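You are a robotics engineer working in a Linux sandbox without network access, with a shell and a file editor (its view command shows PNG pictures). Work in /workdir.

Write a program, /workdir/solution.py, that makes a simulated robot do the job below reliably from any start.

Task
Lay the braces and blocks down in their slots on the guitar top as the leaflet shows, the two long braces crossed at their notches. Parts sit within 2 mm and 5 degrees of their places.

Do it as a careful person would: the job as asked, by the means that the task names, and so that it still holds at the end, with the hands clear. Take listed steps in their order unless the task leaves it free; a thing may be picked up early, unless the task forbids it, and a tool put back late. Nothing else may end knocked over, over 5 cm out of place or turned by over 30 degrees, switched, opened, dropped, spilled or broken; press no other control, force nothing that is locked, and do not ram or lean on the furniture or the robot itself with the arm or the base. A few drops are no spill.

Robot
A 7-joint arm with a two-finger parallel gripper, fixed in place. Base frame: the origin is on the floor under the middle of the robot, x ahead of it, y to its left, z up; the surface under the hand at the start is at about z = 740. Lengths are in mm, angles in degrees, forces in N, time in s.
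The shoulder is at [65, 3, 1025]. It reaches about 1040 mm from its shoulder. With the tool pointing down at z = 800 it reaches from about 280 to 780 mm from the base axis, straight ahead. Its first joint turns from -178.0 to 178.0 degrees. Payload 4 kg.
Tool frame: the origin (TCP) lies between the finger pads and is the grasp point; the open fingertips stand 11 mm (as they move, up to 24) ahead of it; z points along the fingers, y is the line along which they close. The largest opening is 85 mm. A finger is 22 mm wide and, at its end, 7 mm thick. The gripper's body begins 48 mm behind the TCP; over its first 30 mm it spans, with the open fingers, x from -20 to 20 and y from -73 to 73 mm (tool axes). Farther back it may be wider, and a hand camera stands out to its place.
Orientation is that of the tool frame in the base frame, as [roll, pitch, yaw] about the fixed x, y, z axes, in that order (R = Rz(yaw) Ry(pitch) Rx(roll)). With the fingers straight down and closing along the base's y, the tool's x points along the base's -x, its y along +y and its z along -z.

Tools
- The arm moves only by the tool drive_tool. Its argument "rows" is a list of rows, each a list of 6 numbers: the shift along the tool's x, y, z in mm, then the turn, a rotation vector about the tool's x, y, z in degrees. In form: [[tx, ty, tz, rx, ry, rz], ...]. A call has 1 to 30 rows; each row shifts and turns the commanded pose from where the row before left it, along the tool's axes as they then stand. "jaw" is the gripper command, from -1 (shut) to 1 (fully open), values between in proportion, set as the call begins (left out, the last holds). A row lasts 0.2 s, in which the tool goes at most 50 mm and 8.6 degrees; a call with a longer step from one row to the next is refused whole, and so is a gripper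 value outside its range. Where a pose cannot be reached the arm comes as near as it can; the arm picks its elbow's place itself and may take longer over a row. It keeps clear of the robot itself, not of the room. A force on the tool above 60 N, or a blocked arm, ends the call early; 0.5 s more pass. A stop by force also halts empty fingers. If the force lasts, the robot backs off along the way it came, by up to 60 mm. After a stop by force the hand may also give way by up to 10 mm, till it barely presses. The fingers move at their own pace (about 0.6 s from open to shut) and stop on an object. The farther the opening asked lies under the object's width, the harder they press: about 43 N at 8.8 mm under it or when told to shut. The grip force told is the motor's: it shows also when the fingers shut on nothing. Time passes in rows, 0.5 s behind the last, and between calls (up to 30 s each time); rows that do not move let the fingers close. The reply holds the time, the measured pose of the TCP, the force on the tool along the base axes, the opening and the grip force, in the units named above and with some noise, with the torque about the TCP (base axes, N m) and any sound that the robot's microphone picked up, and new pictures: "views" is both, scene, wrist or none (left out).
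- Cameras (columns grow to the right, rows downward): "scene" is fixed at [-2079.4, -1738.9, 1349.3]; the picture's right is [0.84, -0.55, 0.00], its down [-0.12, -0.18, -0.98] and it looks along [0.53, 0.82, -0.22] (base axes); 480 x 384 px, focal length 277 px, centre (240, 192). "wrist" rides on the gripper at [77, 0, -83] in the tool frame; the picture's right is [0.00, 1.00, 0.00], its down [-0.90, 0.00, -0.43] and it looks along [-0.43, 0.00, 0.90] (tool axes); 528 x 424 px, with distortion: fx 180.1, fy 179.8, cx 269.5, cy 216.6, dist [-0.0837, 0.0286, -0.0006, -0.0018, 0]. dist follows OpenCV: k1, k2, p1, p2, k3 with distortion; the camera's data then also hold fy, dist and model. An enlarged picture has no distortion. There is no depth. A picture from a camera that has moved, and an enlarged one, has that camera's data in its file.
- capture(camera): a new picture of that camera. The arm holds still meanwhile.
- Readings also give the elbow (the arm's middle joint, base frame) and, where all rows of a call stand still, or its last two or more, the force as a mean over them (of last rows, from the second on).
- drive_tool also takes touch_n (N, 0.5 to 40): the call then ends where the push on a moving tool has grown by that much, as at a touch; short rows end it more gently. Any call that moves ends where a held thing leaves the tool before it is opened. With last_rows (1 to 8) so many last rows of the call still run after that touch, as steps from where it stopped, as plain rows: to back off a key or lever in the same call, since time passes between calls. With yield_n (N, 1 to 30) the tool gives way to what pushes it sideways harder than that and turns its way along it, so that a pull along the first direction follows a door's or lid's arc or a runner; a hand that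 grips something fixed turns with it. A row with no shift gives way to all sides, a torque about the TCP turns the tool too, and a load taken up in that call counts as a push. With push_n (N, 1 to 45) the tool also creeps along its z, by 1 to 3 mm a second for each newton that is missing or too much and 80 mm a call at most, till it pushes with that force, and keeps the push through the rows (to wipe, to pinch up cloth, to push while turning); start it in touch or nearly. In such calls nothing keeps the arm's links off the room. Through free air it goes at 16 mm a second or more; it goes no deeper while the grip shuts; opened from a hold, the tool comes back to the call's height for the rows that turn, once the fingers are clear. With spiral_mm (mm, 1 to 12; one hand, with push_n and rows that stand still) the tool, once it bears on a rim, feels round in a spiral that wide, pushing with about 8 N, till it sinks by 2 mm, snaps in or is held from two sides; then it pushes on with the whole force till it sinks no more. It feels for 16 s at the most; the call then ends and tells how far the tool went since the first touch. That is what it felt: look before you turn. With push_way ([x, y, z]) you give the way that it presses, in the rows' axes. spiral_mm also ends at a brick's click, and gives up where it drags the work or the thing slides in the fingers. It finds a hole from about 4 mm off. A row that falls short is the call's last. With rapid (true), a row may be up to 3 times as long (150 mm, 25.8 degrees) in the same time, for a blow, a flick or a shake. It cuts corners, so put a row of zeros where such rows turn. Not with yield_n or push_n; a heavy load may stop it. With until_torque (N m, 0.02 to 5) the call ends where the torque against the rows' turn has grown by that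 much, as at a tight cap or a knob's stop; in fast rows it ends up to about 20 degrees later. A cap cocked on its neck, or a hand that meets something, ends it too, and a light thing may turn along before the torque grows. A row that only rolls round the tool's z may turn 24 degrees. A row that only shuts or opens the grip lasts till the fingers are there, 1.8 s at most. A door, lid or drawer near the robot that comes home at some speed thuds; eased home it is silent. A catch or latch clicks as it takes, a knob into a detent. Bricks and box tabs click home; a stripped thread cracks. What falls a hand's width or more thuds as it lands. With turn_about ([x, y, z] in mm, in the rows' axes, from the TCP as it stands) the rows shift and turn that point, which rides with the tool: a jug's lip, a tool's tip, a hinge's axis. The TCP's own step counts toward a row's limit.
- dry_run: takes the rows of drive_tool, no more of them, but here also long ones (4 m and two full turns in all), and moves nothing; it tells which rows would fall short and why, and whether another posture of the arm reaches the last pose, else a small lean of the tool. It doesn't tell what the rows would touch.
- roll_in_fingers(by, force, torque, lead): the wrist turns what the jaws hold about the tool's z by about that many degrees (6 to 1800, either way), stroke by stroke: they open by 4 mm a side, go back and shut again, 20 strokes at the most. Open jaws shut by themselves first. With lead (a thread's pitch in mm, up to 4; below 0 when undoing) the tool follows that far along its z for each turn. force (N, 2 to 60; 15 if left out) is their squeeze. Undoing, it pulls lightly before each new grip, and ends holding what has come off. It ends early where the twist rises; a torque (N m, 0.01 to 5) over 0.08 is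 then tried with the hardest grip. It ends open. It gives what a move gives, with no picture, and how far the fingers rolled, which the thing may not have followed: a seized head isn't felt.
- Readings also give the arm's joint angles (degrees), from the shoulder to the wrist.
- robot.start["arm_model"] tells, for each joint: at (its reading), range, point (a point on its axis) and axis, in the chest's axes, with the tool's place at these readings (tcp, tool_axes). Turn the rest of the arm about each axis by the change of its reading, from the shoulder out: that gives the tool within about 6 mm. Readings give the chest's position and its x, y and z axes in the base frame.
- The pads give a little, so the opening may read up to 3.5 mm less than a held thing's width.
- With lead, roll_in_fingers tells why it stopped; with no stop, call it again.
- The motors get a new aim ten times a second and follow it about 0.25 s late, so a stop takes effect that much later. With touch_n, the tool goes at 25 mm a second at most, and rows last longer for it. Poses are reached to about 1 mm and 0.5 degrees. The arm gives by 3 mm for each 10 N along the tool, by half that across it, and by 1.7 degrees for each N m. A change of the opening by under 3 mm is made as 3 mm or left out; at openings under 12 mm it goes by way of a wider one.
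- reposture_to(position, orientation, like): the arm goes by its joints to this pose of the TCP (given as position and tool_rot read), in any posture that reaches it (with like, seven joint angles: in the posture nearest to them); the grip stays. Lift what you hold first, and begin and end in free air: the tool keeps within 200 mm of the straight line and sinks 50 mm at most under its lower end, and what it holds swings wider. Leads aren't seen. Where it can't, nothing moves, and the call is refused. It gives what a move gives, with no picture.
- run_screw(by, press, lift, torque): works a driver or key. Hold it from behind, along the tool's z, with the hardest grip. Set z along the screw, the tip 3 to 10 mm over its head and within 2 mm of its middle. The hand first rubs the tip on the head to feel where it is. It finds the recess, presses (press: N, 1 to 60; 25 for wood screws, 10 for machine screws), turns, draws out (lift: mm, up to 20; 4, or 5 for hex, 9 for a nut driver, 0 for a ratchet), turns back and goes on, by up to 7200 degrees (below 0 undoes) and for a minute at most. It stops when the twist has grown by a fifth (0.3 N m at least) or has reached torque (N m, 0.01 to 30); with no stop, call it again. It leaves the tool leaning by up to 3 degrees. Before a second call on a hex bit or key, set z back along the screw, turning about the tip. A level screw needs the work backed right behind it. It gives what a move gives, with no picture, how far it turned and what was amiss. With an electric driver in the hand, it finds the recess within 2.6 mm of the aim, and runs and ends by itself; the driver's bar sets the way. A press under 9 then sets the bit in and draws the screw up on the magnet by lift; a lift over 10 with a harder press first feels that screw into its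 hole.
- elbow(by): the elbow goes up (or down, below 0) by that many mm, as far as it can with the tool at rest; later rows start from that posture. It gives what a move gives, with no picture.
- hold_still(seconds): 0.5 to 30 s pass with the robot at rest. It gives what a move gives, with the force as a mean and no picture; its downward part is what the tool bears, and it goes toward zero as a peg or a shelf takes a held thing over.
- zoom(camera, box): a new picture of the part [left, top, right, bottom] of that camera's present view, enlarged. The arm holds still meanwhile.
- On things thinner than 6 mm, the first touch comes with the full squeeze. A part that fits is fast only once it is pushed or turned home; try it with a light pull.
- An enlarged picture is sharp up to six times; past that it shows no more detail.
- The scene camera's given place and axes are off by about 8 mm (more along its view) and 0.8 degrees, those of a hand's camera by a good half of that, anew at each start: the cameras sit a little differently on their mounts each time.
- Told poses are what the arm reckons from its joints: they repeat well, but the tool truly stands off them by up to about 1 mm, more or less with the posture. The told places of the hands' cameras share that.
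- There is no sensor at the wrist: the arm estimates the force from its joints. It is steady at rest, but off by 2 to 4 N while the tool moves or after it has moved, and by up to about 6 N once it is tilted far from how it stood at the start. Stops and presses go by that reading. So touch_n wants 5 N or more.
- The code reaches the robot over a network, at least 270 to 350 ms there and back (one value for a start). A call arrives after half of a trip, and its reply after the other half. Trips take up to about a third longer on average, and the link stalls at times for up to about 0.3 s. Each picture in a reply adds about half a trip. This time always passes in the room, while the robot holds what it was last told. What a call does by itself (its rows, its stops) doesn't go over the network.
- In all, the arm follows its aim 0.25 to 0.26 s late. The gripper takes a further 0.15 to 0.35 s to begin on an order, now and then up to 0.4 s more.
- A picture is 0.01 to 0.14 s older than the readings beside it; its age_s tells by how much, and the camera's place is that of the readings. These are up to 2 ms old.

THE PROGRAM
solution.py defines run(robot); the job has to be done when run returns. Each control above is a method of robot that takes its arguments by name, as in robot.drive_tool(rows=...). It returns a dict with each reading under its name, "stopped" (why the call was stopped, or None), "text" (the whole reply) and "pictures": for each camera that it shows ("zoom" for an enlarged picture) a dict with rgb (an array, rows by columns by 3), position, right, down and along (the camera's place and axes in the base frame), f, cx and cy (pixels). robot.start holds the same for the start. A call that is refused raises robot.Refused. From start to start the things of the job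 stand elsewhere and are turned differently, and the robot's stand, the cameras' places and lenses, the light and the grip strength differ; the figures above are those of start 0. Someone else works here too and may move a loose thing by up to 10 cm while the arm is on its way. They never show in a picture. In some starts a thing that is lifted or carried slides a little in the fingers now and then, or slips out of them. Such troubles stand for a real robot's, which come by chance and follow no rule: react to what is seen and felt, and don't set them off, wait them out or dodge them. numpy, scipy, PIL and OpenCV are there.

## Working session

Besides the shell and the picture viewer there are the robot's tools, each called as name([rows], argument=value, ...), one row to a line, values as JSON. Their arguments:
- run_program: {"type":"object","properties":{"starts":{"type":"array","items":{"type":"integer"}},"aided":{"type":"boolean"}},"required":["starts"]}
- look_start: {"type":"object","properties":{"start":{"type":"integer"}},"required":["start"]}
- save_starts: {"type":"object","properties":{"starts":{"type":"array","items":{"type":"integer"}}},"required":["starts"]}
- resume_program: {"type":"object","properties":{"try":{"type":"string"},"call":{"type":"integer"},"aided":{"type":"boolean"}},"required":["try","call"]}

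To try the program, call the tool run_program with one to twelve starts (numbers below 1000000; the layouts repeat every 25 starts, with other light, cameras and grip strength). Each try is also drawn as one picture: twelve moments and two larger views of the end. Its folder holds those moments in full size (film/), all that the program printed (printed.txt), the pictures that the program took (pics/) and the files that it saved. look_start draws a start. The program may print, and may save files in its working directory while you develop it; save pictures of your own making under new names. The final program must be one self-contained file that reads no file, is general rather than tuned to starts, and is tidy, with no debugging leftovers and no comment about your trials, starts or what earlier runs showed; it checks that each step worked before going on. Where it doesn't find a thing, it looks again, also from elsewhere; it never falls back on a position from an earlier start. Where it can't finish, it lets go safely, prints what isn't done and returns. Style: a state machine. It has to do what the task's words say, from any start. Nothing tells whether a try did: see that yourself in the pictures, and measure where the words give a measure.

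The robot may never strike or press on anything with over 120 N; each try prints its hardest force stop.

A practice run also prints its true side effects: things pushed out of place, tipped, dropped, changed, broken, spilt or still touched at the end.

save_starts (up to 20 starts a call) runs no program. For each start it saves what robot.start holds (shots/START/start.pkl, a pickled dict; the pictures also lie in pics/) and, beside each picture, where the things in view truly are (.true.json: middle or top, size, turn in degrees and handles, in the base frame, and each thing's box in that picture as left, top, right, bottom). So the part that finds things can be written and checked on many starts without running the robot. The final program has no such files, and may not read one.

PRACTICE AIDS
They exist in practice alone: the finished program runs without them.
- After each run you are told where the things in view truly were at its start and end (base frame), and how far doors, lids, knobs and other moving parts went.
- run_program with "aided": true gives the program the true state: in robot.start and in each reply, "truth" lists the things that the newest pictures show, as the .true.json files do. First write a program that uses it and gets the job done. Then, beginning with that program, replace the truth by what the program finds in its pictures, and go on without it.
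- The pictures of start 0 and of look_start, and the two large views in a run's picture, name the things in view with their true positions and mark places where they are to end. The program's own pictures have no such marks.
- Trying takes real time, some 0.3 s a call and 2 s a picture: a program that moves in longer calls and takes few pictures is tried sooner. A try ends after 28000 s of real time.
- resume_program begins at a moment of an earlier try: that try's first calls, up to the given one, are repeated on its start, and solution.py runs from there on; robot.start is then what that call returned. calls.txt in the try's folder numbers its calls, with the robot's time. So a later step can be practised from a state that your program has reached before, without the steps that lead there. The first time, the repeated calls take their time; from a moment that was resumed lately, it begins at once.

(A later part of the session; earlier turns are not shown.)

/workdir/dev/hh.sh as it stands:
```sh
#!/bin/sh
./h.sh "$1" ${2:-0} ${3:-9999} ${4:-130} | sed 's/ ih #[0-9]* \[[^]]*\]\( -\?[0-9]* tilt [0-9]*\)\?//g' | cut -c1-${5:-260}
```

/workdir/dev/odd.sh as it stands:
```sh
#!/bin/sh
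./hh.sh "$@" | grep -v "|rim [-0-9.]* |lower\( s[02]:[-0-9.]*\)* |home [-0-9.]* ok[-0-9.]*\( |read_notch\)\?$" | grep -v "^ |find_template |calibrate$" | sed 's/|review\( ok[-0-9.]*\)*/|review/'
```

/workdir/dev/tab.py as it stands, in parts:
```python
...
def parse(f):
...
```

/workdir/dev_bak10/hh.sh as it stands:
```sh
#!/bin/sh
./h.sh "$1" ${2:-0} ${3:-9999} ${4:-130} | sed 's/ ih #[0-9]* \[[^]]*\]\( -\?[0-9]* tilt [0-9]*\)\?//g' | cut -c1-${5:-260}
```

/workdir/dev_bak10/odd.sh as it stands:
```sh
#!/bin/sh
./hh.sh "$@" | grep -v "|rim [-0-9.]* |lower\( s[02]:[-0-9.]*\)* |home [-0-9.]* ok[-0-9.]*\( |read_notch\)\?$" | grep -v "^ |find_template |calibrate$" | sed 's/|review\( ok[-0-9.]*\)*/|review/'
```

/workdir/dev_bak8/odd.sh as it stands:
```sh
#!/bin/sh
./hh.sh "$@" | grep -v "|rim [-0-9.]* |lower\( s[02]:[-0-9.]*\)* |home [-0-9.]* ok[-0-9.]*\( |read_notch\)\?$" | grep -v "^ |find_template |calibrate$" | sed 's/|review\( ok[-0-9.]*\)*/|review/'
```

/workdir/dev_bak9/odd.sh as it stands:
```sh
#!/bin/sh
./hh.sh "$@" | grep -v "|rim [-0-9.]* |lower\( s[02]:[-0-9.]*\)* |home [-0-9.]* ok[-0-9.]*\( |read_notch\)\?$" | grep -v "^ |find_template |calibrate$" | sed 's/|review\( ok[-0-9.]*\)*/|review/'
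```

View /workdir/runs/066_start121/film.png

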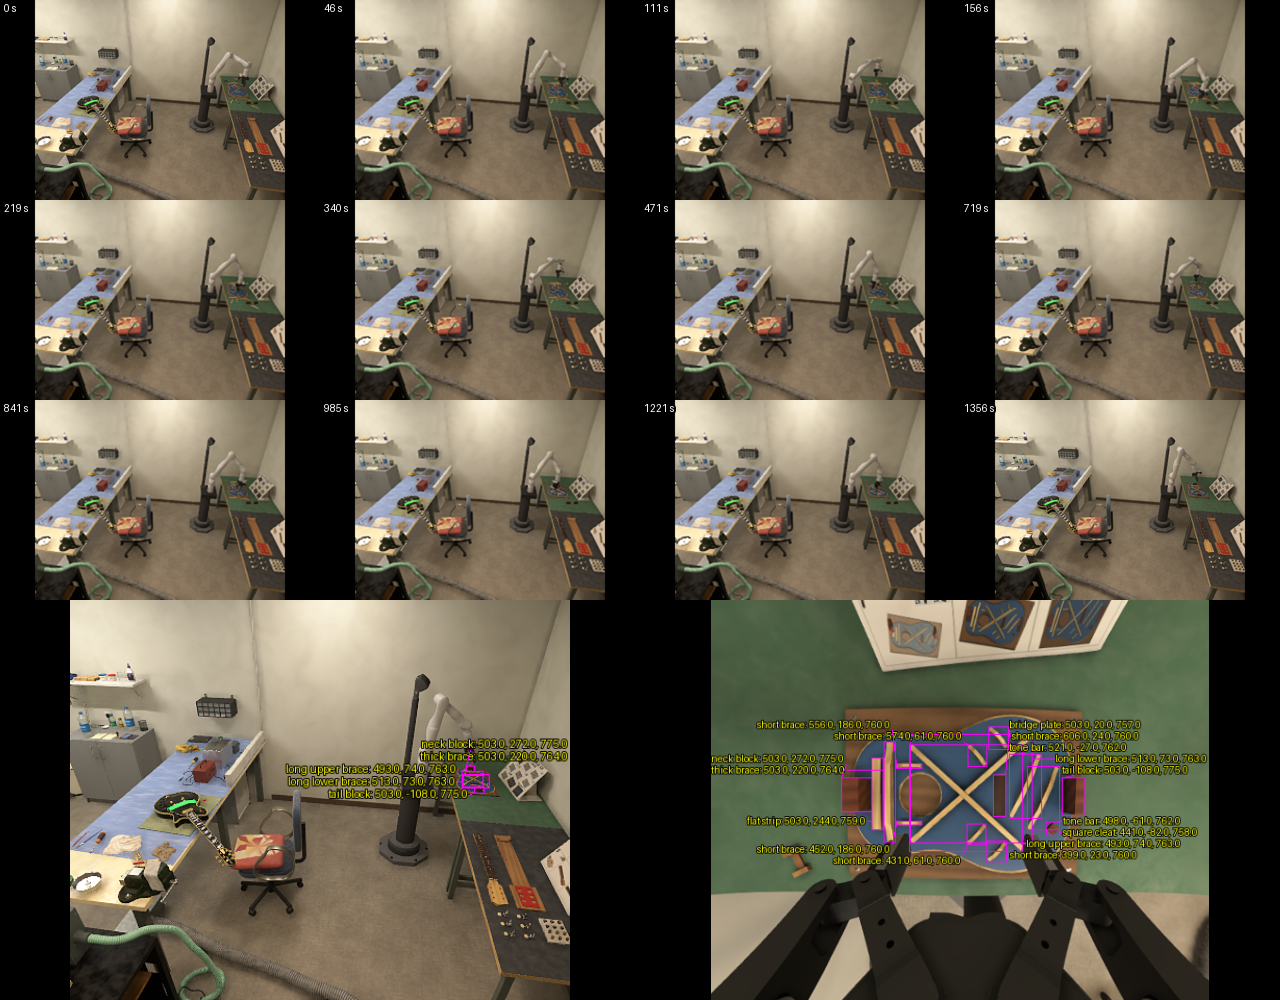

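```bash
cd /workdir/dev && awk '$1+0>=915 && $1+0<=1058' ../runs/066_start121/log.txt | grep -v "state\|   at " | cut -c1-150; for s in 112 115 116 119 120; do echo "== $s"; ./odd.sh 066_start$s | grep -v "^[0-9]* level\|^[0-9]* notch\|found 16\|bridge plate cost\|examined" | cut -c1-200; done
```

```text
 916.1    notch [0.84 0.   0.01 0.01]  #67
 916.1 SLOT 12 long lower brace cost 1.3 [21, 9, 0, 0] lay  [-180.   -0.    0.] 
 919.8    look [ 1.49  0.45 -0.  ] 1.0  #68
 927.3    down [-0.59  0.43  0.19  0.2  -0.1  -0.03] None 
 929.2    grip 8.9 23.8 [-1.3, 0.6, -0.1] 
 929.2    inhand [-0.02  0.04 -0.21] 0.95 8.9  #69 truth [ 0.7  0.6 -0.9] 1 tilt 0
 934.0    inhand [-0.07 -0.   -0.01] 1.0 8.9  #70 truth [ 0.5  0.5 -0.7] 0 tilt 0
 934.0    reg [ 0.49  0.24 -0.    0.    0.   -0.03] 200 0.97 
 939.5    touch [ 0.28 -0.42 -0.   -0.2   0.   -0.07] [-1.4, 0.6, 0.8] 
 942.6    sink 3.7 0 [ 0.25  0.41 -1.4   0.5  -0.1  -0.07] [-1.2, 0.9, -0.5] 
 943.9    sink 1.9 0 [ 0.03  0.21 -0.1   0.5  -0.1  -0.07] [-0.3, 1.0, 3.0] 
 952.9    touch [ 0.7   0.53 -0.36  0.4  -0.1   0.  ] [-0.6, 1.4, 1.0] 
 956.9    reg [ 0.3  -0.36  0.    0.   -0.    0.  ] 266 1.0 
 960.0    reg [-0.38  0.47 -0.    0.    0.    0.  ] 221 0.91 
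 960.0    seen  #71
 960.0    check [ 0.14  0.41 -0.07] 1.0 wrong 0 1021 slot 12 end 1.0 2 
 960.0 SLOT 13 long upper brace cost 2.6 [21, 9, 0, 0] lay  [-180.    0.   -0.] 
 964.5    look [-0.24 -0.63  0.04] 1.0  #72
 971.8    down [-0.46  0.29  0.33 -0.4   0.1  -0.13] None 
 973.9    grip 8.9 23.8 [-0.4, 0.7, 1.0] 
 973.9    inhand [ 0.03  0.34 -0.04] 0.96 8.9  #73 truth [ 0.8  0.4 -0.9] -0 tilt 0
 980.2    inhand [-3.02 -0.1  -0.16] 0.99 8.9  #74 truth [-1.3 -0.2  8.3] 1 tilt 7
 980.2    reg [ 0.21  0.22 -0.   -0.   -0.    0.03] 130 0.99 
 987.8    peck 0 0 [-0.02 -0.28 -8.59 -0.1   0.7  -0.14] [-2.2, -0.5, 2.6] True 
 992.2    peck 1 0 [-0.57  0.1  -8.09  0.    0.1  -0.04] [-1.9, 0.7, 1.5] True 
 996.6    peck -1 0 [ 0.12 -0.09 -7.99  0.    0.1  -0.04] [-1.9, 1.8, 1.4] True 
1001.9    peck 0 1 [ 0.36 -0.29 -7.99 -0.4  -0.1   0.06] [-0.7, 2.5, 1.7] True 
1006.4    peck 0 -1 [-0.25 -0.27 -7.79 -0.    0.   -0.04] [-1.5, 1.4, -0.2] True 
1011.0    peck 1.4 1 [ 0.13 -0.   -8.09  0.3  -0.3  -0.04] [-2.0, 1.5, 0.6] True 
1015.6    peck -1.4 -1 [ 0.76 -0.2  -7.99  0.   -0.2   0.46] [-0.5, 1.0, 1.9] True 
1020.4    peck 1.4 -1 [  0.23   0.44 -11.39   0.1    0.1   -0.14] [-2.6, 1.0, 2.2] True 
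1025.9    peck -1.4 1 [ 0.73 -0.15 -8.59 -0.    0.   -0.04] [-1.6, 0.8, 0.9] True 
1030.5    peck 2.2 0 [ -0.15  -0.17 -11.49   0.1    0.1   -0.14] [-2.3, 1.7, 0.3] True 
1036.0    peck -2.2 0 [-0.3   0.18 -7.99 -0.3   0.1  -0.04] [-0.6, 0.3, 1.7] True 
1046.8    touch [ 1.13  0.59 -2.59 -0.2   0.3   0.03] [0.3, 0.4, 1.6] 
1057.0 examined [('long lower brace', array([0., 0., 1.]), array([-4., -0.,  0.]))]  #75
== 112
304 SLOT 4 short brace cost 0.5 [19, 7, 0, 0] lay [0. -0. -0] look 0.99 #21 grip 0.0
753 SLOT 13 long upper brace cost 2.0 [21, 9, 0, 0] lay [-0. -0. -0] look 1.0 #61 grip 9.0 |cross p4.7 |lower s0:1.6 s0:-0.2 |home -0.3 ok0.2
869 SLOT 15 neck block cost 0.3 [40, 28, 0, 0] lay [-0. 0. 0] look 0.99 #71 grip 28.2 |rim 0.1 |lower s0:1.1 s0:0.1 |home 0.1 ok-1.1 |review |finish
== 115
262 SLOT 4 short brace cost 0.6 [19, 7, 0, 0] lay [180. -0. 0] look 1.0 #18 grip 6.8 |rim 6.6
287 TROUBLE nothing was felt |survey
320 found 11 [] #21 |search round #23 strays [short, 1828, 0.99, short, 18
364 clear short brace [48. 100. 20. 46. 50. 76] [58. 46. 0. 0] look 1.0 #24 |feel_ground grip 45.9 |set_down 1.1
569 SLOT 7 short brace cost 2.9 [14, 7, 0, 0] lay [180. -0. 0] look 0.99 #39 grip 6.8 |rim -0.1 |lower s0:1.8 s0:0.1 |home -0.0 ok-2.5 |stand_up look 0.99 #43 grip 45.9 |set_down
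631 TROUBLE stopped in row 5: the held thing left the tool |survey
666 found 8 [short -1.00] #44
759 SLOT 8 short brace cost 0.2 [19, 7, 0, 0] lay [0. 0. 0] look 0.99 #50 grip 7.1
774 TROUBLE stopped in row 6: the held thing left the tool |survey
809 found 8 [short -0.00] #52
872 SLOT 8 short brace cost 0.1 [19, 7, 0, 0] lay [0. 0. -0] look 1.0 #56 grip 6.8
890 TROUBLE stopped in row 18: the held thing left the tool |survey
923 found 7 [] #58 |search round #60 strays [short, 5176, 1.0, short, 517
966 clear short brace [84. 9. 19. -1. -0. 40] [19. 7. -10. 0] look 1.0 #61 |feel_ground grip 6.8 |set_down 0.4
1035 SLOT 8 short brace cost 0.1 [19, 7, 0, 0] lay [-0. 0. 0] look 1.0 #65 grip 6.8 |rim -0.5 |lower s0:1.3 s0:0.4 |home 0.0 check [-0.8 2.39 0.05] 0.62 wrong 132 1143 slot 8 end 1.5 2 round #69 stray
1093 clear short brace [101. -57. 18. 49. 19. 39] [58. 46. 0. 0] look 1.0 #70 |feel_ground grip 45.9 |set_down -0.4
1212 SLOT 8 short brace cost 0.2 [19, 7, 0, 0] lay [180. 0. 0] look 0.99 #76 grip 6.8
1227 TROUBLE stopped in row 9: the held thing left the tool |survey
1260 found 8 [short 1.00] #78
1502 SLOT 13 long upper brace cost 2.6 [21, 9, 0, 0] lay [-180. 0. -0] look 1.0 #102 grip 8.7 |cross p4.5 |lower s0:1.5 s0:0.0 |home 0.1 ok0.8
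1594 SLOT 15 neck block cost 0.1 [40, 28, 0, 0] lay [180. 0. 0] look 0.99 #110 grip 27.9 |rim -0.1 |lower s0:1.5 s0:0.1 |home 0.1 ok-1.0 |review check [-0.79 0.3 0.39] 1.0 wrong 0 58 slot 4 end 2.9 5 
== 116
390 SLOT 7 short brace cost 0.5 [19, 7, 0, 0] lay [-0. -0. -0] look 0.98 #30 grip 0.0
596 SLOT 11 tone bar cost 0.2 [20, 8, 0, 0] lay [-180. 0. -0] look 0.99 #48 grip 8.0
614 TROUBLE stopped in row 10: the held thing left the tool |survey
646 found 5 [tone b 1.00] #50
753 SLOT 13 long upper brace cost 1.9 [21, 9, 0, 0] lay [-0. 0. 0] look 0.99 #62 grip 8.8 |cross p4.7 |lower s0:1.3 s0:0.5 |home -0.1 ok1.2
853 SLOT 15 neck block cost 1.6 [40, 28, 12, 0] lay [-180. 12. -0] look 0.99 #70 grip 28.1 |rim -0.0 |lower s0:1.8 s0:0.1 |home 0.0 ok-1.1 |review |finish
== 119
114 SLOT 0 flat strip cost 0.5 [28, 16, 0, 0] lay [180. -0. 0] look 1.0 #3 grip 16.1
131 TROUBLE stopped in row 17: the held thing left the tool |survey
161 found 15 [] #5 |search round #7 strays [flat , 8692, 0.99, flat , 33 round #8 strays [flat , 6626, 0.99, flat , 66
217 clear flat strip [-31. -60. 19. -0. 0. 5] [28. 16. 0. 0] look 1.0 #9 |feel_ground grip 16.1 |set_down 0.1
632 SLOT 8 short brace cost 8.6 [12, 7, 0, 0] lay [180. -0. 0] look 1.0 #44 grip 6.9 |rim -4.0 |lift_off |rim 3.8 -0.6 |lower 4.1 |home 0.1 ok-0.9
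864 SLOT 13 long upper brace cost 1.9 [21, 9, 0, 0] lay [-0. -0. -0] look 1.0 #67 grip 9.2 |cross p4.6 |lower s0:0.9 s0:0.1 |home 0.3 ok0.1
918 SLOT 14 tail block cost 0.1 [27, 15, 0, 0] lay [-180. 0. -0] look 0.99 #71 grip 14.7 |rim 5.4 -10.7 |lift_off |rim 1.6 -10.2 |lift_off |set_down 0.4
1013 SLOT 15 neck block cost 0.3 [40, 28, 0, 0] lay [180. 0. 0] look 1.0 #80 grip 28.1 |rim -0.2 |lower s0:1.0 s0:0.3 |home 0.2 ok-1.1 |review |finish
== 120
434 SLOT 7 short brace cost 0.8 [19, 7, 0, 0] lay [180. -0. 0] look 0.99 #32 grip 6.7 |rim -0.3 |lower s0:2.1 s0:0.1 |home -0.3 ok-0.5 |make_room look 1.0 #36 grip 12.0 |set_down -1.0 |make_room look 
532 SLOT 8 short brace cost 0.1 [19, 7, 0, 0] lay [180. -0. 0] look 1.0 #38 grip 6.7 |rim -0.6 |lower s0:0.9 s0:0.5 |home -0.1 check [-0.53 2.33 -0.07] 0.6 wrong 25 794 slot 8 end 1.7 2 round #42 stra
585 clear short brace [105. -60. 18. 22. -60. -127] [58. 46. 0. 0] look 1.0 #43 |feel_ground grip 46.1 |set_down 0.2
877 SLOT 12 long lower brace cost 1.9 [21, 9, 6, 0] lay [180. 6. 0] look 1.0 #66 grip 9.1 |rim -0.6 |lower s0:1.4 s0:0.5 |home -0.1 ok0.9 |stand_up |push look 0.84 #70 -0.0
988 clear long lower brace [-29. -213. 12. 0. -15. -179] [23. 11. 0. 0] look 1.0 #74 |feel_ground grip 9.1 |set_down -0.7
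1058 SLOT 13 long upper brace cost 2.3 [21, 9, 0, 0] lay [0. -0. 0] look 1.0 #78 grip 8.9 |cross p4.8 |lower s0:1.1 s0:-0.1 |home -0.2 ok0.7
1153 SLOT 15 neck block cost 0.4 [40, 28, 0, 0] lay [-0. 0. 0] look 0.99 #86 grip 28.1 |rim -0.1 |lower s0:1.6 s0:0.2 |home 0.1 ok-1.0 |review |finish
```

```bash
cd /workdir/dev && python3 fin.py; rm -rf /workdir/__pycache__; cd /workdir; wc -l solution.py; grep -n -i "log(\|truth\"\|\[.truth\|pickle\|open(\|trial\|earlier\|debug\|aided\|TODO\|start [0-9]\|run [0-9]" solution.py | grep -v "lower_and_open"; grep -n "print(" solution.py; grep -n "^import\|^from" solution.py; python3 -m pyflakes solution.py 2>/dev/null; python3 -c "import ast;ast.parse(open('/workdir/solution.py').read())"; diff final_v1.py solution.py | grep -c '^[<>]'; cp solution.py final_v2.py; sed -n 14,75p solution.py
```

```text
unused local votes count
unused local votes count
2228 lines; over 120: 0
2228 solution.py
775:def match_footprint(worth, size):
782:    def footprint(along_rows, along_cols, angle):
788:        model = footprint(steps, steps, angle).astype(np.float32)
793:    return (*best, footprint(np.arange(rows) - row, np.arange(cols) - col, angle))
1002:            score, cell, angle, under = match_footprint(worth, size[:2] / CELL)
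2081:        print("All braces and blocks lie in their slots.")
2193:            print(f"The {self.part.kind} has slipped out of the fingers.")
2212:        print(f"Not finished: {reason}. Not laid:",
15:import collections
16:import contextlib
17:import copy
18:import functools
19:import itertools
21:import cv2
22:import numpy as np
23:from scipy import ndimage
24:from scipy.spatial import ConvexHull
25:from scipy.spatial.transform import Rotation
74
"""
import collections
import contextlib
import copy
import functools
import itertools

import cv2
import numpy as np
from scipy import ndimage
from scipy.spatial import ConvexHull
from scipy.spatial.transform import Rotation

# ------------------------------------------------------------------ the kit
# Board frame: origin on the bench under the mat's middle, x away from the robot, y to the neck.
BENCH_Z = 740.0
BOARD_HALF, BOARD_SHIFT, BOARD_TOP = (162.0, 224.5), 3.0, 12.0
MAT_TOP, SLOT_DEPTH, SLOT_PLAY = 18.7, 3.7, 0.8
SLOT_FLOOR = MAT_TOP - SLOT_DEPTH
MAT_OUTLINE = [(-202.5, 0), (-200, 36), (-190, 75), (-170, 107), (-150, 123), (-120, 136),
               (-90, 140), (-60, 138), (-30, 130), (0, 117), (30, 104), (55, 100), (80, 102),
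               (110, 106), (135, 108), (160, 102), (180, 87), (195, 66), (203, 42), (206, 0)]
SOUND_HOLE = (0.0, 82.0, 41.0)
SCREWS = list(itertools.product((-146.0, 146.0), (-205.5, 211.5)))
NOTCH_AT, NOTCH_WIDTH = 15.0, 10.8
REST_HEIGHT = 10.0
LEAFLET_HALF, LEAFLET_RIDGE, LEAFLET_HEIGHT = (96.5, 210.0), 48.0, 265.0

# kind: length, width, height, length and end height of the scallops, colour
KINDS = {
    "flat strip": (130, 16, 8, 0, 0, "light"),
    "square cleat": (17, 17, 7, 0, 0, "dark"),
    "bridge plate": (74, 22, 4, 0, 0, "dark"),
    "short brace": (46, 7, 11, 13.8, 4.7, "light"),
    "thick brace": (190, 12, 17, 45, 4.7, "light"),
    "tone bar": (125, 8, 13, 37.5, 4.7, "light"),
    "long lower brace": (290, 9, 16, 45, 4.7, "light"),
    "long upper brace": (290, 9, 16, 45, 4.7, "light"),
    "tail block": (62, 15, 40, 0, 0, "dark"),
    "neck block": (55, 28, 40, 0, 0, "dark"),
}
LOWER, UPPER, PLATE = "long lower brace", "long upper brace", "bridge plate"

# The slots in the leaflet's order: kind, x, y, heading (for a long brace, towards its notch).
SLOTS = [
    ("flat strip", 0.0, 162.0, 0), ("square cleat", -62.1, -162.8, 45), (PLATE, 0.0, -61.6, 0),
    ("short brace", -52.0, 103.3, 90), ("short brace", 52.0, 103.3, 90),
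    ("short brace", -71.0, -20.6, -42), ("short brace", 71.0, -20.6, 42),
    ("short brace", -103.1, -58.6, -42), ("short brace", 103.1, -58.6, 42),
    ("thick brace", 0.0, 138.1, 0), ("tone bar", 18.0, -108.7, -24), ("tone bar", -4.0, -142.7, -24),
    (LOWER, 10.1, -7.9, 132), (UPPER, -10.1, -7.9, 48),
    ("tail block", 0.0, -188.7, 0), ("neck block", 0.0, 189.7, 0),
]

# ------------------------------------------------------------------ the robot
UPPER_ARM, FOREARM, HAND_LENGTH = 421.0, 314.4, 309.5
CAMERA_PLACE, CAMERA_TILT = (76.7, 0.0, -83.5), 25.5
FINGER_HALF, FINGER_THICK = 11.0, 7.5
PICTURE_SIZE = (528, 424)
RELEASE = 6.0
```

run_program(starts=[83,84,85,86,88,89,90,91,93,94,95,96])

```text
start 83: the program ran to its end; ended at 1007 s after 533 calls; force stops 0; side effects: none; picture: runs/067_start83/film.png
truly, at the start (base frame, mm): long lower brace middle [152.0, 644.0, 748.0], turned 49.0 degrees; long upper brace middle [514.0, 265.0, 748.0], turned 39.0 degrees; thick brace middle [168.0, 719.0, 749.0], turned 47.0 degrees; tone bar middle [309.0, 195.0, 747.0], turned 130.0 degrees; tone bar middle [583.0, 266.0, 747.0], turned 52.0 degrees; short brace middle [614.0, 195.0, 745.0], turned 41.0 degrees; short brace middle [72.0, 623.0, 745.0], turned 27.0 degrees; short brace middle [589.0, 214.0, 745.0], turned 58.0 degrees; short brace middle [63.0, 726.0, 745.0], turned 40.0 degrees; short brace middle [682.0, 277.0, 745.0], turned 50.0 degrees; short brace middle [138.0, 777.0, 745.0], turned 72.0 degrees; flat strip middle [258.0, 805.0, 744.0], turned 140.0 degrees; neck block middle [677.0, 350.0, 760.0], turned -46.0 degrees; tail block middle [564.0, 65.0, 760.0], turned -8.0 degrees; bridge plate middle [-13.0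, 619.0, 752.0], turned 35.0 degrees; square cleat middle [655.0, 231.0, 743.0], turned 126.0 degrees
truly, at the end (base frame, mm): long lower brace middle [346.0, 450.0, 763.0], turned -3.0 degrees; long upper brace middle [332.0, 436.0, 763.0], turned -87.0 degrees; thick brace middle [235.0, 547.0, 764.0], turned 45.0 degrees; tone bar middle [431.0, 345.0, 762.0], turned -159.0 degrees; tone bar middle [423.0, 385.0, 762.0], turned 21.0 degrees; short brace middle [398.0, 485.0, 760.0], turned 87.0 degrees; short brace middle [224.0, 485.0, 760.0], turned 135.0 degrees; short brace middle [297.0, 384.0, 760.0], turned 3.0 degrees; short brace middle [297.0, 558.0, 760.0], turned 135.0 degrees; short brace middle [448.0, 481.0, 760.0], turned 87.0 degrees; short brace middle [301.0, 335.0, 760.0], turned 3.0 degrees; flat strip middle [218.0, 564.0, 759.0], turned 45.0 degrees; neck block middle [199.0, 584.0, 775.0], turned 45.0 degrees; tail block middle [467.0, 316.0, 775.0], turned 45.0 degrees; bridge plate middle [377.0, 406.0, 757.0], turned 45.0 degrees; square cleat middle [405.0, 290.0, 758.0], turned 90.0 degrees
All braces and blocks lie in their slots.

start 84: the program ran to its end; ended at 1364 s after 740 calls; force stops 0; side effects: none; picture: runs/067_start84/film.png
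truly, at the start (base frame, mm): long lower brace middle [203.0, 697.0, 748.0], turned 51.0 degrees; long upper brace middle [520.0, 249.0, 748.0], turned 43.0 degrees; thick brace middle [133.0, 697.0, 749.0], turned 50.0 degrees; tone bar middle [803.0, 207.0, 747.0], turned -98.0 degrees; tone bar middle [603.0, 292.0, 747.0], turned 45.0 degrees; short brace middle [560.0, 176.0, 745.0], turned 72.0 degrees; short brace middle [624.0, 198.0, 745.0], turned 43.0 degrees; short brace middle [594.0, 226.0, 745.0], turned 17.0 degrees; neck block middle [703.0, 273.0, 760.0], turned 43.0 degrees; tail block middle [665.0, 169.0, 760.0], turned 98.0 degrees; square cleat middle [540.0, 126.0, 743.0], turned -159.0 degrees
truly, at the end (base frame, mm): long lower brace middle [346.0, 451.0, 763.0], turned -3.0 degrees; long upper brace middle [331.0, 437.0, 763.0], turned -87.0 degrees; thick brace middle [235.0, 547.0, 764.0], turned 45.0 degrees; tone bar middle [431.0, 345.0, 762.0], turned -159.0 degrees; tone bar middle [423.0, 385.0, 762.0], turned 21.0 degrees; short brace middle [297.0, 558.0, 760.0], turned 135.0 degrees; short brace middle [223.0, 486.0, 760.0], turned 135.0 degrees; short brace middle [298.0, 384.0, 760.0], turned 3.0 degrees; short brace middle [447.0, 480.0, 760.0], turned -93.0 degrees; short brace middle [398.0, 485.0, 760.0], turned 87.0 degrees; short brace middle [301.0, 334.0, 760.0], turned 3.0 degrees; flat strip middle [219.0, 564.0, 759.0], turned -135.0 degrees; neck block middle [198.0, 583.0, 775.0], turned 45.0 degrees; tail block middle [467.0, 316.0, 775.0], turned 45.0 degrees; bridge plate middle [377.0, 406.0, 757.0], turned 46.0 degrees; square cleat middle [405.0, 290.0, 758.0], turned 180.0 degrees
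All braces and blocks lie in their slots.

start 85: the program ran to its end; ended at 854 s after 474 calls; force stops 0; side effects: none; picture: runs/067_start85/film.png
truly, at the start (base frame, mm): long lower brace middle [454.0, 408.0, 748.0], turned 1.0 degrees; long upper brace middle [423.0, -124.0, 748.0], turned -7.0 degrees; thick brace middle [524.0, 444.0, 749.0], turned -2.0 degrees; tone bar middle [500.0, -323.0, 747.0], turned 137.0 degrees; tone bar middle [322.0, -239.0, 747.0], turned -133.0 degrees; short brace middle [420.0, -191.0, 745.0], turned -32.0 degrees; short brace middle [394.0, 512.0, 745.0], turned -29.0 degrees; short brace middle [508.0, -247.0, 745.0], turned -10.0 degrees; short brace middle [471.0, 490.0, 745.0], turned 11.0 degrees; short brace middle [646.0, -199.0, 745.0], turned -21.0 degrees; short brace middle [553.0, 497.0, 745.0], turned 31.0 degrees; flat strip middle [637.0, 598.0, 744.0], turned -108.0 degrees; neck block middle [673.0, -344.0, 760.0], turned 133.0 degrees; tail block middle [507.0, -183.0, 760.0], turned -6.0 degrees; bridge plate middle [323.0, 460.0, 752.0], turned 17.0 degrees; bracing leaflet middle [781.0, 215.0, 873.0], turned -99.0 degrees
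truly, at the end (base frame, mm): long lower brace middle [463.0, 124.0, 763.0], turned -48.0 degrees; long upper brace middle [443.0, 123.0, 763.0], turned -132.0 degrees; thick brace middle [454.0, 270.0, 764.0], turned 0.0 degrees; tone bar middle [471.0, 23.0, 762.0], turned 156.0 degrees; tone bar middle [448.0, -11.0, 762.0], turned -24.0 degrees; short brace middle [505.0, 235.0, 760.0], turned 90.0 degrees; short brace middle [556.0, 72.0, 760.0], turned 42.0 degrees; short brace middle [524.0, 111.0, 760.0], turned 42.0 degrees; short brace middle [349.0, 73.0, 760.0], turned -42.0 degrees; short brace middle [401.0, 234.0, 760.0], turned 90.0 degrees; short brace middle [381.0, 111.0, 760.0], turned -42.0 degrees; flat strip middle [453.0, 294.0, 759.0], turned -180.0 degrees; neck block middle [453.0, 322.0, 775.0], turned 180.0 degrees; tail block middle [453.0, -57.0, 775.0], turned 0.0 degrees; bridge plate middle [453.0, 70.0, 757.0], turned 0.0 degrees; square cleat middle [391.0, -32.0, 758.0], turned -135.0 degrees
All braces and blocks lie in their slots.

start 86: the program ran to its end; ended at 1036 s after 580 calls; force stops 0; side effects: none; picture: runs/067_start86/film.png
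truly, at the start (base frame, mm): long lower brace middle [120.0, 618.0, 748.0], turned 43.0 degrees; long upper brace middle [509.0, 230.0, 748.0], turned 47.0 degrees; tone bar middle [291.0, 151.0, 747.0], turned -42.0 degrees; tone bar middle [494.0, 16.0, 747.0], turned -160.0 degrees; short brace middle [501.0, 161.0, 745.0], turned 19.0 degrees; short brace middle [625.0, 205.0, 745.0], turned 54.0 degrees; short brace middle [549.0, 199.0, 745.0], turned 80.0 degrees; neck block middle [762.0, 236.0, 760.0], turned -43.0 degrees; tail block middle [558.0, 107.0, 760.0], turned 35.0 degrees; square cleat middle [451.0, 104.0, 743.0], turned -165.0 degrees
truly, at the end (base frame, mm): long lower brace middle [310.0, 416.0, 763.0], turned -3.0 degrees; long upper brace middle [296.0, 402.0, 763.0], turned -87.0 degrees; thick brace middle [200.0, 511.0, 764.0], turned 45.0 degrees; tone bar middle [395.0, 309.0, 762.0], turned 21.0 degrees; tone bar middle [387.0, 349.0, 762.0], turned -159.0 degrees; short brace middle [188.0, 450.0, 760.0], turned 135.0 degrees; short brace middle [262.0, 523.0, 760.0], turned 135.0 degrees; short brace middle [262.0, 349.0, 760.0], turned 3.0 degrees; short brace middle [363.0, 450.0, 760.0], turned 87.0 degrees; short brace middle [266.0, 299.0, 760.0], turned 3.0 degrees; short brace middle [413.0, 445.0, 760.0], turned 87.0 degrees; flat strip middle [183.0, 528.0, 759.0], turned -135.0 degrees; neck block middle [164.0, 549.0, 775.0], turned 45.0 degrees; tail block middle [432.0, 280.0, 775.0], turned 45.0 degrees; bridge plate middle [342.0, 370.0, 757.0], turned 45.0 degrees; square cleat middle [369.0, 254.0, 758.0], turned -180.0 degrees
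The short brace has slipped out of the fingers.
All braces and blocks lie in their slots.

start 88: the program ran to its end; ended at 855 s after 479 calls; force stops 0; side effects: none; picture: runs/067_start88/film.png
truly, at the start (base frame, mm): long lower brace middle [203.0, 543.0, 748.0], turned 44.0 degrees; long upper brace middle [625.0, 236.0, 748.0], turned 49.0 degrees; tone bar middle [538.0, 66.0, 747.0], turned 49.0 degrees; tone bar middle [816.0, 352.0, 747.0], turned -93.0 degrees; short brace middle [654.0, 89.0, 745.0], turned 55.0 degrees; short brace middle [607.0, 148.0, 745.0], turned 49.0 degrees; short brace middle [709.0, 249.0, 745.0], turned 15.0 degrees; neck block middle [735.0, 14.0, 760.0], turned 36.0 degrees; tail block middle [762.0, 103.0, 760.0], turned 88.0 degrees; square cleat middle [490.0, 104.0, 743.0], turned -139.0 degrees
truly, at the end (base frame, mm): long lower brace middle [417.0, 380.0, 763.0], turned -3.0 degrees; long upper brace middle [403.0, 366.0, 763.0], turned -87.0 degrees; thick brace middle [306.0, 476.0, 764.0], turned 45.0 degrees; tone bar middle [493.0, 313.0, 762.0], turned 21.0 degrees; tone bar middle [502.0, 274.0, 762.0], turned -159.0 degrees; short brace middle [469.0, 414.0, 760.0], turned 87.0 degrees; short brace middle [372.0, 263.0, 760.0], turned 3.0 degrees; short brace middle [368.0, 314.0, 760.0], turned 3.0 degrees; short brace middle [368.0, 488.0, 760.0], turned 135.0 degrees; short brace middle [294.0, 414.0, 760.0], turned 135.0 degrees; short brace middle [518.0, 409.0, 760.0], turned 87.0 degrees; flat strip middle [289.0, 493.0, 759.0], turned 45.0 degrees; neck block middle [270.0, 513.0, 775.0], turned 45.0 degrees; tail block middle [538.0, 245.0, 775.0],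 turned 45.0 degrees; bridge plate middle [448.0, 335.0, 757.0], turned 45.0 degrees; square cleat middle [476.0, 220.0, 758.0], turned -180.0 degrees
All braces and blocks lie in their slots.

start 89: the program ran to its end; ended at 846 s after 472 calls; force stops 0; side effects: none; picture: runs/067_start89/film.png
truly, at the start (base frame, mm): long lower brace middle [451.0, 360.0, 748.0], turned 0.0 degrees; long upper brace middle [470.0, -195.0, 748.0], turned -2.0 degrees; thick brace middle [502.0, 389.0, 749.0], turned 0.0 degrees; tone bar middle [355.0, -392.0, 747.0], turned 65.0 degrees; tone bar middle [607.0, -416.0, 747.0], turned 16.0 degrees; short brace middle [389.0, -242.0, 745.0], turned 32.0 degrees; short brace middle [478.0, 473.0, 745.0], turned -30.0 degrees; short brace middle [489.0, -250.0, 745.0], turned 11.0 degrees; short brace middle [445.0, 435.0, 745.0], turned 3.0 degrees; short brace middle [554.0, -241.0, 745.0], turned 1.0 degrees; short brace middle [547.0, 462.0, 745.0], turned 1.0 degrees; flat strip middle [339.0, 518.0, 744.0], turned 39.0 degrees; neck block middle [566.0, -307.0, 760.0], turned 9.0 degrees; tail block middle [490.0, -306.0, 760.0], turned 3.0 degrees; bridge plate middle [312.0, 411.0, 752.0], turned 2.0 degrees; square cleat middle [423.0, -309.0, 743.0], turned -82.0 degrees
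truly, at the end (base frame, mm): long lower brace middle [463.0, 74.0, 763.0], turned -48.0 degrees; long upper brace middle [443.0, 75.0, 763.0], turned -132.0 degrees; thick brace middle [453.0, 220.0, 764.0], turned 0.0 degrees; tone bar middle [449.0, -61.0, 762.0], turned 156.0 degrees; tone bar middle [471.0, -27.0, 762.0], turned -24.0 degrees; short brace middle [350.0, 23.0, 760.0], turned -42.0 degrees; short brace middle [556.0, 23.0, 760.0], turned 42.0 degrees; short brace middle [505.0, 186.0, 760.0], turned 90.0 degrees; short brace middle [524.0, 61.0, 760.0], turned 42.0 degrees; short brace middle [401.0, 185.0, 760.0], turned 90.0 degrees; short brace middle [381.0, 61.0, 760.0], turned -42.0 degrees; flat strip middle [453.0, 244.0, 759.0], turned 0.0 degrees; neck block middle [454.0, 272.0, 775.0], turned 0.0 degrees; tail block middle [454.0, -107.0, 775.0], turned 0.0 degrees; bridge plate middle [452.0, 20.0, 757.0], turned 0.0 degrees; square cleat middle [391.0, -81.0, 758.0], turned -135.0 degrees
All braces and blocks lie in their slots.

start 90: the program ran to its end; ended at 1081 s after 587 calls; force stops 0; side effects: none; picture: runs/067_start90/film.png
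truly, at the start (base frame, mm): long lower brace middle [171.0, 582.0, 748.0], turned 47.0 degrees; long upper brace middle [509.0, 200.0, 748.0], turned 45.0 degrees; thick brace middle [159.0, 630.0, 749.0], turned 46.0 degrees; tone bar middle [623.0, 236.0, 747.0], turned -144.0 degrees; short brace middle [40.0, 571.0, 745.0], turned 42.0 degrees; short brace middle [639.0, 146.0, 745.0], turned 73.0 degrees; short brace middle [90.0, 694.0, 745.0], turned 25.0 degrees; short brace middle [671.0, 349.0, 745.0], turned 43.0 degrees; short brace middle [146.0, 691.0, 745.0], turned 39.0 degrees; flat strip middle [-18.0, 661.0, 744.0], turned 154.0 degrees; neck block middle [720.0, 115.0, 760.0], turned 161.0 degrees; tail block middle [525.0, 151.0, 760.0], turned 34.0 degrees; bridge plate middle [52.0, 523.0, 752.0], turned 44.0 degrees; square cleat middle [707.0, 244.0, 743.0], turned -17.0 degrees; plate rest middle [52.0, 523.0, 745.0], turned 44.0 degrees
truly, at the end (base frame, mm): long lower brace middle [346.0, 380.0, 763.0], turned -3.0 degrees; long upper brace middle [331.0, 366.0, 763.0], turned -87.0 degrees; thick brace middle [235.0, 476.0, 764.0], turned 45.0 degrees; tone bar middle [432.0, 274.0, 762.0], turned 21.0 degrees; tone bar middle [423.0, 314.0, 762.0], turned -159.0 degrees; short brace middle [297.0, 487.0, 760.0], turned 135.0 degrees; short brace middle [301.0, 263.0, 760.0], turned 3.0 degrees; short brace middle [297.0, 313.0, 760.0], turned 3.0 degrees; short brace middle [398.0, 415.0, 760.0], turned 87.0 degrees; short brace middle [448.0, 410.0, 760.0], turned -93.0 degrees; short brace middle [224.0, 414.0, 760.0], turned 135.0 degrees; flat strip middle [219.0, 493.0, 759.0], turned 45.0 degrees; neck block middle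 [199.0, 512.0, 775.0], turned -135.0 degrees; tail block middle [467.0, 245.0, 775.0], turned 45.0 degrees; bridge plate middle [377.0, 335.0, 757.0], turned 45.0 degrees; square cleat middle [404.0, 220.0, 758.0], turned 0.0 degrees
All braces and blocks lie in their slots.

start 91: the program ran to its end; ended at 858 s after 473 calls; force stops 0; side effects: none; picture: runs/067_start91/film.png
truly, at the start (base frame, mm): long lower brace middle [166.0, 531.0, 748.0], turned 43.0 degrees; long upper brace middle [538.0, 121.0, 748.0], turned 45.0 degrees; thick brace middle [175.0, 601.0, 749.0], turned 42.0 degrees; tone bar middle [636.0, -32.0, 747.0], turned -140.0 degrees; tone bar middle [732.0, 78.0, 747.0], turned -162.0 degrees; short brace middle [498.0, 18.0, 745.0], turned 69.0 degrees; short brace middle [570.0, 41.0, 745.0], turned 39.0 degrees; short brace middle [638.0, 76.0, 745.0], turned 73.0 degrees; neck block middle [761.0, 299.0, 760.0], turned 179.0 degrees; tail block middle [607.0, 147.0, 760.0], turned 40.0 degrees; square cleat middle [618.0, 262.0, 743.0], turned -56.0 degrees
truly, at the end (base frame, mm): long lower brace middle [381.0, 345.0, 763.0], turned -3.0 degrees; long upper brace middle [367.0, 331.0, 763.0], turned -87.0 degrees; thick brace middle [271.0, 441.0, 764.0], turned 45.0 degrees; tone bar middle [466.0, 239.0, 762.0], turned -159.0 degrees; tone bar middle [458.0, 279.0, 762.0], turned -159.0 degrees; short brace middle [338.0, 229.0, 760.0], turned 3.0 degrees; short brace middle [333.0, 278.0, 760.0], turned 3.0 degrees; short brace middle [332.0, 452.0, 760.0], turned 135.0 degrees; short brace middle [259.0, 378.0, 760.0], turned 135.0 degrees; short brace middle [434.0, 379.0, 760.0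], turned 87.0 degrees; short brace middle [483.0, 374.0, 760.0], turned 87.0 degrees; flat strip middle [254.0, 458.0, 759.0], turned -135.0 degrees; neck block middle [234.0, 478.0, 775.0], turned -135.0 degrees; tail block middle [502.0, 210.0, 775.0], turned 44.0 degrees; bridge plate middle [412.0, 300.0, 757.0], turned 45.0 degrees; square cleat middle [440.0, 184.0, 758.0], turned -180.0 degrees
All braces and blocks lie in their slots.

start 93: the program ran to its end; ended at 853 s after 488 calls; force stops 0; side effects: none; picture: runs/067_start93/film.png
truly, at the start (base frame, mm): long lower brace middle [435.0, 247.0, 748.0], turned 1.0 degrees; long upper brace middle [422.0, -293.0, 748.0], turned 12.0 degrees; thick brace middle [506.0, 284.0, 749.0], turned 0.0 degrees; tone bar middle [558.0, -418.0, 747.0], turned 12.0 degrees; tone bar middle [726.0, -249.0, 747.0], turned 143.0 degrees; short brace middle [364.0, -393.0, 745.0], turned 19.0 degrees; short brace middle [435.0, 366.0, 745.0], turned 20.0 degrees; short brace middle [438.0, -375.0, 745.0], turned -2.0 degrees; short brace middle [542.0, 363.0, 745.0], turned 10.0 degrees; short brace middle [649.0, -366.0, 745.0], turned -31.0 degrees; short brace middle [682.0, 300.0, 745.0], turned -15.0 degrees; flat strip middle [617.0, 428.0, 744.0], turned -67.0 degrees; neck block middle [593.0, -530.0, 760.0], turned 45.0 degrees; tail block middle [409.0, -509.0, 760.0], turned 4.0 degrees; square cleat middle [442.0, -416.0, 743.0], turned -72.0 degrees
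truly, at the end (base frame, mm): long lower brace middle [462.0, -26.0, 763.0], turned -48.0 degrees; long upper brace middle [443.0, -26.0, 763.0], turned -132.0 degrees; thick brace middle [454.0, 120.0, 764.0], turned 0.0 degrees; tone bar middle [449.0, -161.0, 762.0], turned -24.0 degrees; tone bar middle [471.0, -127.0, 762.0], turned 156.0 degrees; short brace middle [349.0, -77.0, 760.0], turned -42.0 degrees; short brace middle [505.0, 84.0, 760.0], turned 90.0 degrees; short brace middle [524.0, -39.0, 760.0], turned 42.0 degrees; short brace middle [381.0, -39.0, 760.0], turned -42.0 degrees; short brace middle [401.0, 85.0, 760.0], turned 91.0 degrees; short brace middle [556.0, -77.0, 760.0], turned -138.0 degrees; flat strip middle [453.0, 144.0, 759.0], turned 180.0 degrees; neck block middle [453.0, 172.0, 775.0], turned 180.0 degrees; tail block middle [454.0, -207.0, 775.0], turned 0.0 degrees; bridge plate middle [453.0, -81.0, 757.0], turned 0.0 degrees; square cleat middle [391.0, -181.0, 758.0], turned -45.0 degrees
All braces and blocks lie in their slots.

start 94: the program ran to its end; ended at 838 s after 479 calls; force stops 0; side effects: none; picture: runs/067_start94/film.png
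truly, at the start (base frame, mm): long lower brace middle [202.0, 626.0, 748.0], turned 41.0 degrees; long upper brace middle [610.0, 239.0, 748.0], turned 54.0 degrees; thick brace middle [187.0, 673.0, 749.0], turned 45.0 degrees; tone bar middle [576.0, 27.0, 747.0], turned 69.0 degrees; tone bar middle [611.0, 454.0, 747.0], turned -50.0 degrees; short brace middle [557.0, 79.0, 745.0], turned 42.0 degrees; short brace middle [64.0, 660.0, 745.0], turned 56.0 degrees; short brace middle [488.0, 187.0, 745.0], turned 40.0 degrees; short brace middle [113.0, 648.0, 745.0], turned 48.0 degrees; short brace middle [671.0, 206.0, 745.0], turned 46.0 degrees; short brace middle [165.0, 742.0, 745.0], turned 73.0 degrees; flat strip middle [111.0, 844.0, 744.0], turned 15.0 degrees; neck block middle [733.0, 192.0, 760.0], turned 139.0 degrees; tail block middle [644.0, 130.0, 760.0], turned 41.0 degrees; bridge plate middle [25.0, 583.0, 752.0], turned 51.0 degrees; plate rest middle [25.0, 583.0, 745.0], turned 51.0 degrees
truly, at the end (base frame, mm): long lower brace middle [381.0, 415.0, 763.0], turned -3.0 degrees; long upper brace middle [367.0, 402.0, 763.0], turned -87.0 degrees; thick brace middle [271.0, 512.0, 764.0], turned 45.0 degrees; tone bar middle [458.0, 349.0, 762.0], turned 21.0 degrees; tone bar middle [467.0, 310.0, 762.0], turned -159.0 degrees; short brace middle [259.0, 449.0, 760.0], turned 135.0 degrees; short brace middle [332.0, 523.0, 760.0], turned 135.0 degrees; short brace middle [483.0, 446.0, 760.0], turned 87.0 degrees; short brace middle [332.0, 349.0, 760.0], turned 3.0 degrees; short brace middle [337.0, 299.0, 760.0], turned 3.0 degrees; short brace middle [434.0, 449.0, 760.0], turned 87.0 degrees; flat strip middle [254.0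, 529.0, 759.0], turned 45.0 degrees; neck block middle [234.0, 549.0, 775.0], turned -135.0 degrees; tail block middle [502.0, 280.0, 775.0], turned 45.0 degrees; bridge plate middle [413.0, 370.0, 757.0], turned 45.0 degrees; square cleat middle [439.0, 255.0, 758.0], turned 0.0 degrees
All braces and blocks lie in their slots.

start 95: the program ran to its end; ended at 942 s after 526 calls; force stops 0; side effects: none; picture: runs/067_start95/film.png
truly, at the start (base frame, mm): long lower brace middle [580.0, 390.0, 748.0], turned -4.0 degrees; long upper brace middle [523.0, -115.0, 748.0], turned -2.0 degrees; thick brace middle [641.0, 431.0, 749.0], turned -1.0 degrees; tone bar middle [515.0, -328.0, 747.0], turned -169.0 degrees; short brace middle [443.0, -177.0, 745.0], turned 18.0 degrees; short brace middle [465.0, 520.0, 745.0], turned -32.0 degrees; short brace middle [584.0, -178.0, 745.0], turned 23.0 degrees; short brace middle [604.0, 512.0, 745.0], turned 22.0 degrees; short brace middle [657.0, -230.0, 745.0], turned 21.0 degrees; short brace middle [682.0, 475.0, 745.0], turned -26.0 degrees; flat strip middle [661.0, 577.0, 744.0], turned 22.0 degrees; neck block middle [627.0, -380.0, 760.0], turned 29.0 degrees; tail block middle [590.0, -258.0, 760.0], turned -40.0 degrees; bridge plate middle [405.0, 454.0, 752.0], turned 0.0 degrees; square cleat middle [499.0, -251.0, 743.0], turned -120.0 degrees; plate rest middle [405.0, 454.0, 745.0], turned 0.0 degrees
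truly, at the end (base frame, mm): long lower brace middle [563.0, 124.0, 763.0], turned -48.0 degrees; long upper brace middle [543.0, 123.0, 763.0], turned -132.0 degrees; thick brace middle [554.0, 270.0, 764.0], turned 0.0 degrees; tone bar middle [549.0, -11.0, 762.0], turned -24.0 degrees; tone bar middle [571.0, 22.0, 762.0], turned 156.0 degrees; short brace middle [624.0, 111.0, 760.0], turned 41.0 degrees; short brace middle [449.0, 73.0, 760.0], turned -42.0 degrees; short brace middle [482.0, 111.0, 760.0], turned -42.0 degrees; short brace middle [501.0, 234.0, 760.0], turned 90.0 degrees; short brace middle [605.0, 235.0, 760.0], turned 90.0 degrees; short brace middle [656.0, 73.0, 760.0], turned 42.0 degrees; flat strip middle [554.0, 294.0, 759.0], turned 0.0 degrees; neck block middle [554.0, 322.0, 775.0], turned 0.0 degrees; tail block middle [554.0, -57.0, 775.0], turned 0.0 degrees; bridge plate middle [554.0, 70.0, 757.0], turned 0.0 degrees; square cleat middle [492.0, -31.0, 758.0], turned -135.0 degrees
All braces and blocks lie in their slots.

start 96: the program ran to its end; ended at 924 s after 515 calls; force stops 0; side effects: none; picture: runs/067_start96/film.png
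truly, at the start (base frame, mm): long lower brace middle [530.0, 337.0, 748.0], turned -2.0 degrees; long upper brace middle [496.0, -167.0, 748.0], turned -1.0 degrees; thick brace middle [548.0, 373.0, 749.0], turned 3.0 degrees; tone bar middle [370.0, -273.0, 747.0], turned -112.0 degrees; tone bar middle [674.0, -386.0, 747.0], turned 136.0 degrees; short brace middle [454.0, -215.0, 745.0], turned 22.0 degrees; short brace middle [442.0, -263.0, 745.0], turned -34.0 degrees; short brace middle [567.0, 457.0, 745.0], turned 4.0 degrees; short brace middle [644.0, -209.0, 745.0], turned 3.0 degrees; short brace middle [733.0, 394.0, 745.0], turned -16.0 degrees; neck block middle [710.0, -285.0, 760.0], turned 18.0 degrees; tail block middle [602.0, -307.0, 760.0], turned -172.0 degrees; square cleat middle [475.0, -306.0, 743.0], turned -51.0 degrees; bracing leaflet middle [858.0, 43.0, 873.0], turned -84.0 degrees
truly, at the end (base frame, mm): long lower brace middle [513.0, 74.0, 763.0], turned -48.0 degrees; long upper brace middle [493.0, 73.0, 763.0], turned -132.0 degrees; thick brace middle [503.0, 220.0, 764.0], turned 0.0 degrees; tone bar middle [499.0, -61.0, 762.0], turned -24.0 degrees; tone bar middle [521.0, -27.0, 762.0], turned 156.0 degrees; short brace middle [432.0, 62.0, 760.0], turned -42.0 degrees; short brace middle [574.0, 61.0, 760.0], turned 42.0 degrees; short brace middle [451.0, 184.0, 760.0], turned 90.0 degrees; short brace middle [606.0, 23.0, 760.0], turned 42.0 degrees; short brace middle [555.0, 184.0, 760.0], turned 90.0 degrees; short brace middle [400.0, 23.0, 760.0], turned -42.0 degrees; flat strip middle [503.0, 244.0, 759.0], turned 0.0 degrees; neck block middle [503.0, 272.0, 775.0], turned 0.0 degrees; tail block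 middle [503.0, -107.0, 775.0], turned -180.0 degrees; bridge plate middle [503.0, 20.0, 757.0], turned 0.0 degrees; square cleat middle [441.0, -81.0, 758.0], turned -45.0 degrees
All braces and blocks lie in their slots.
```

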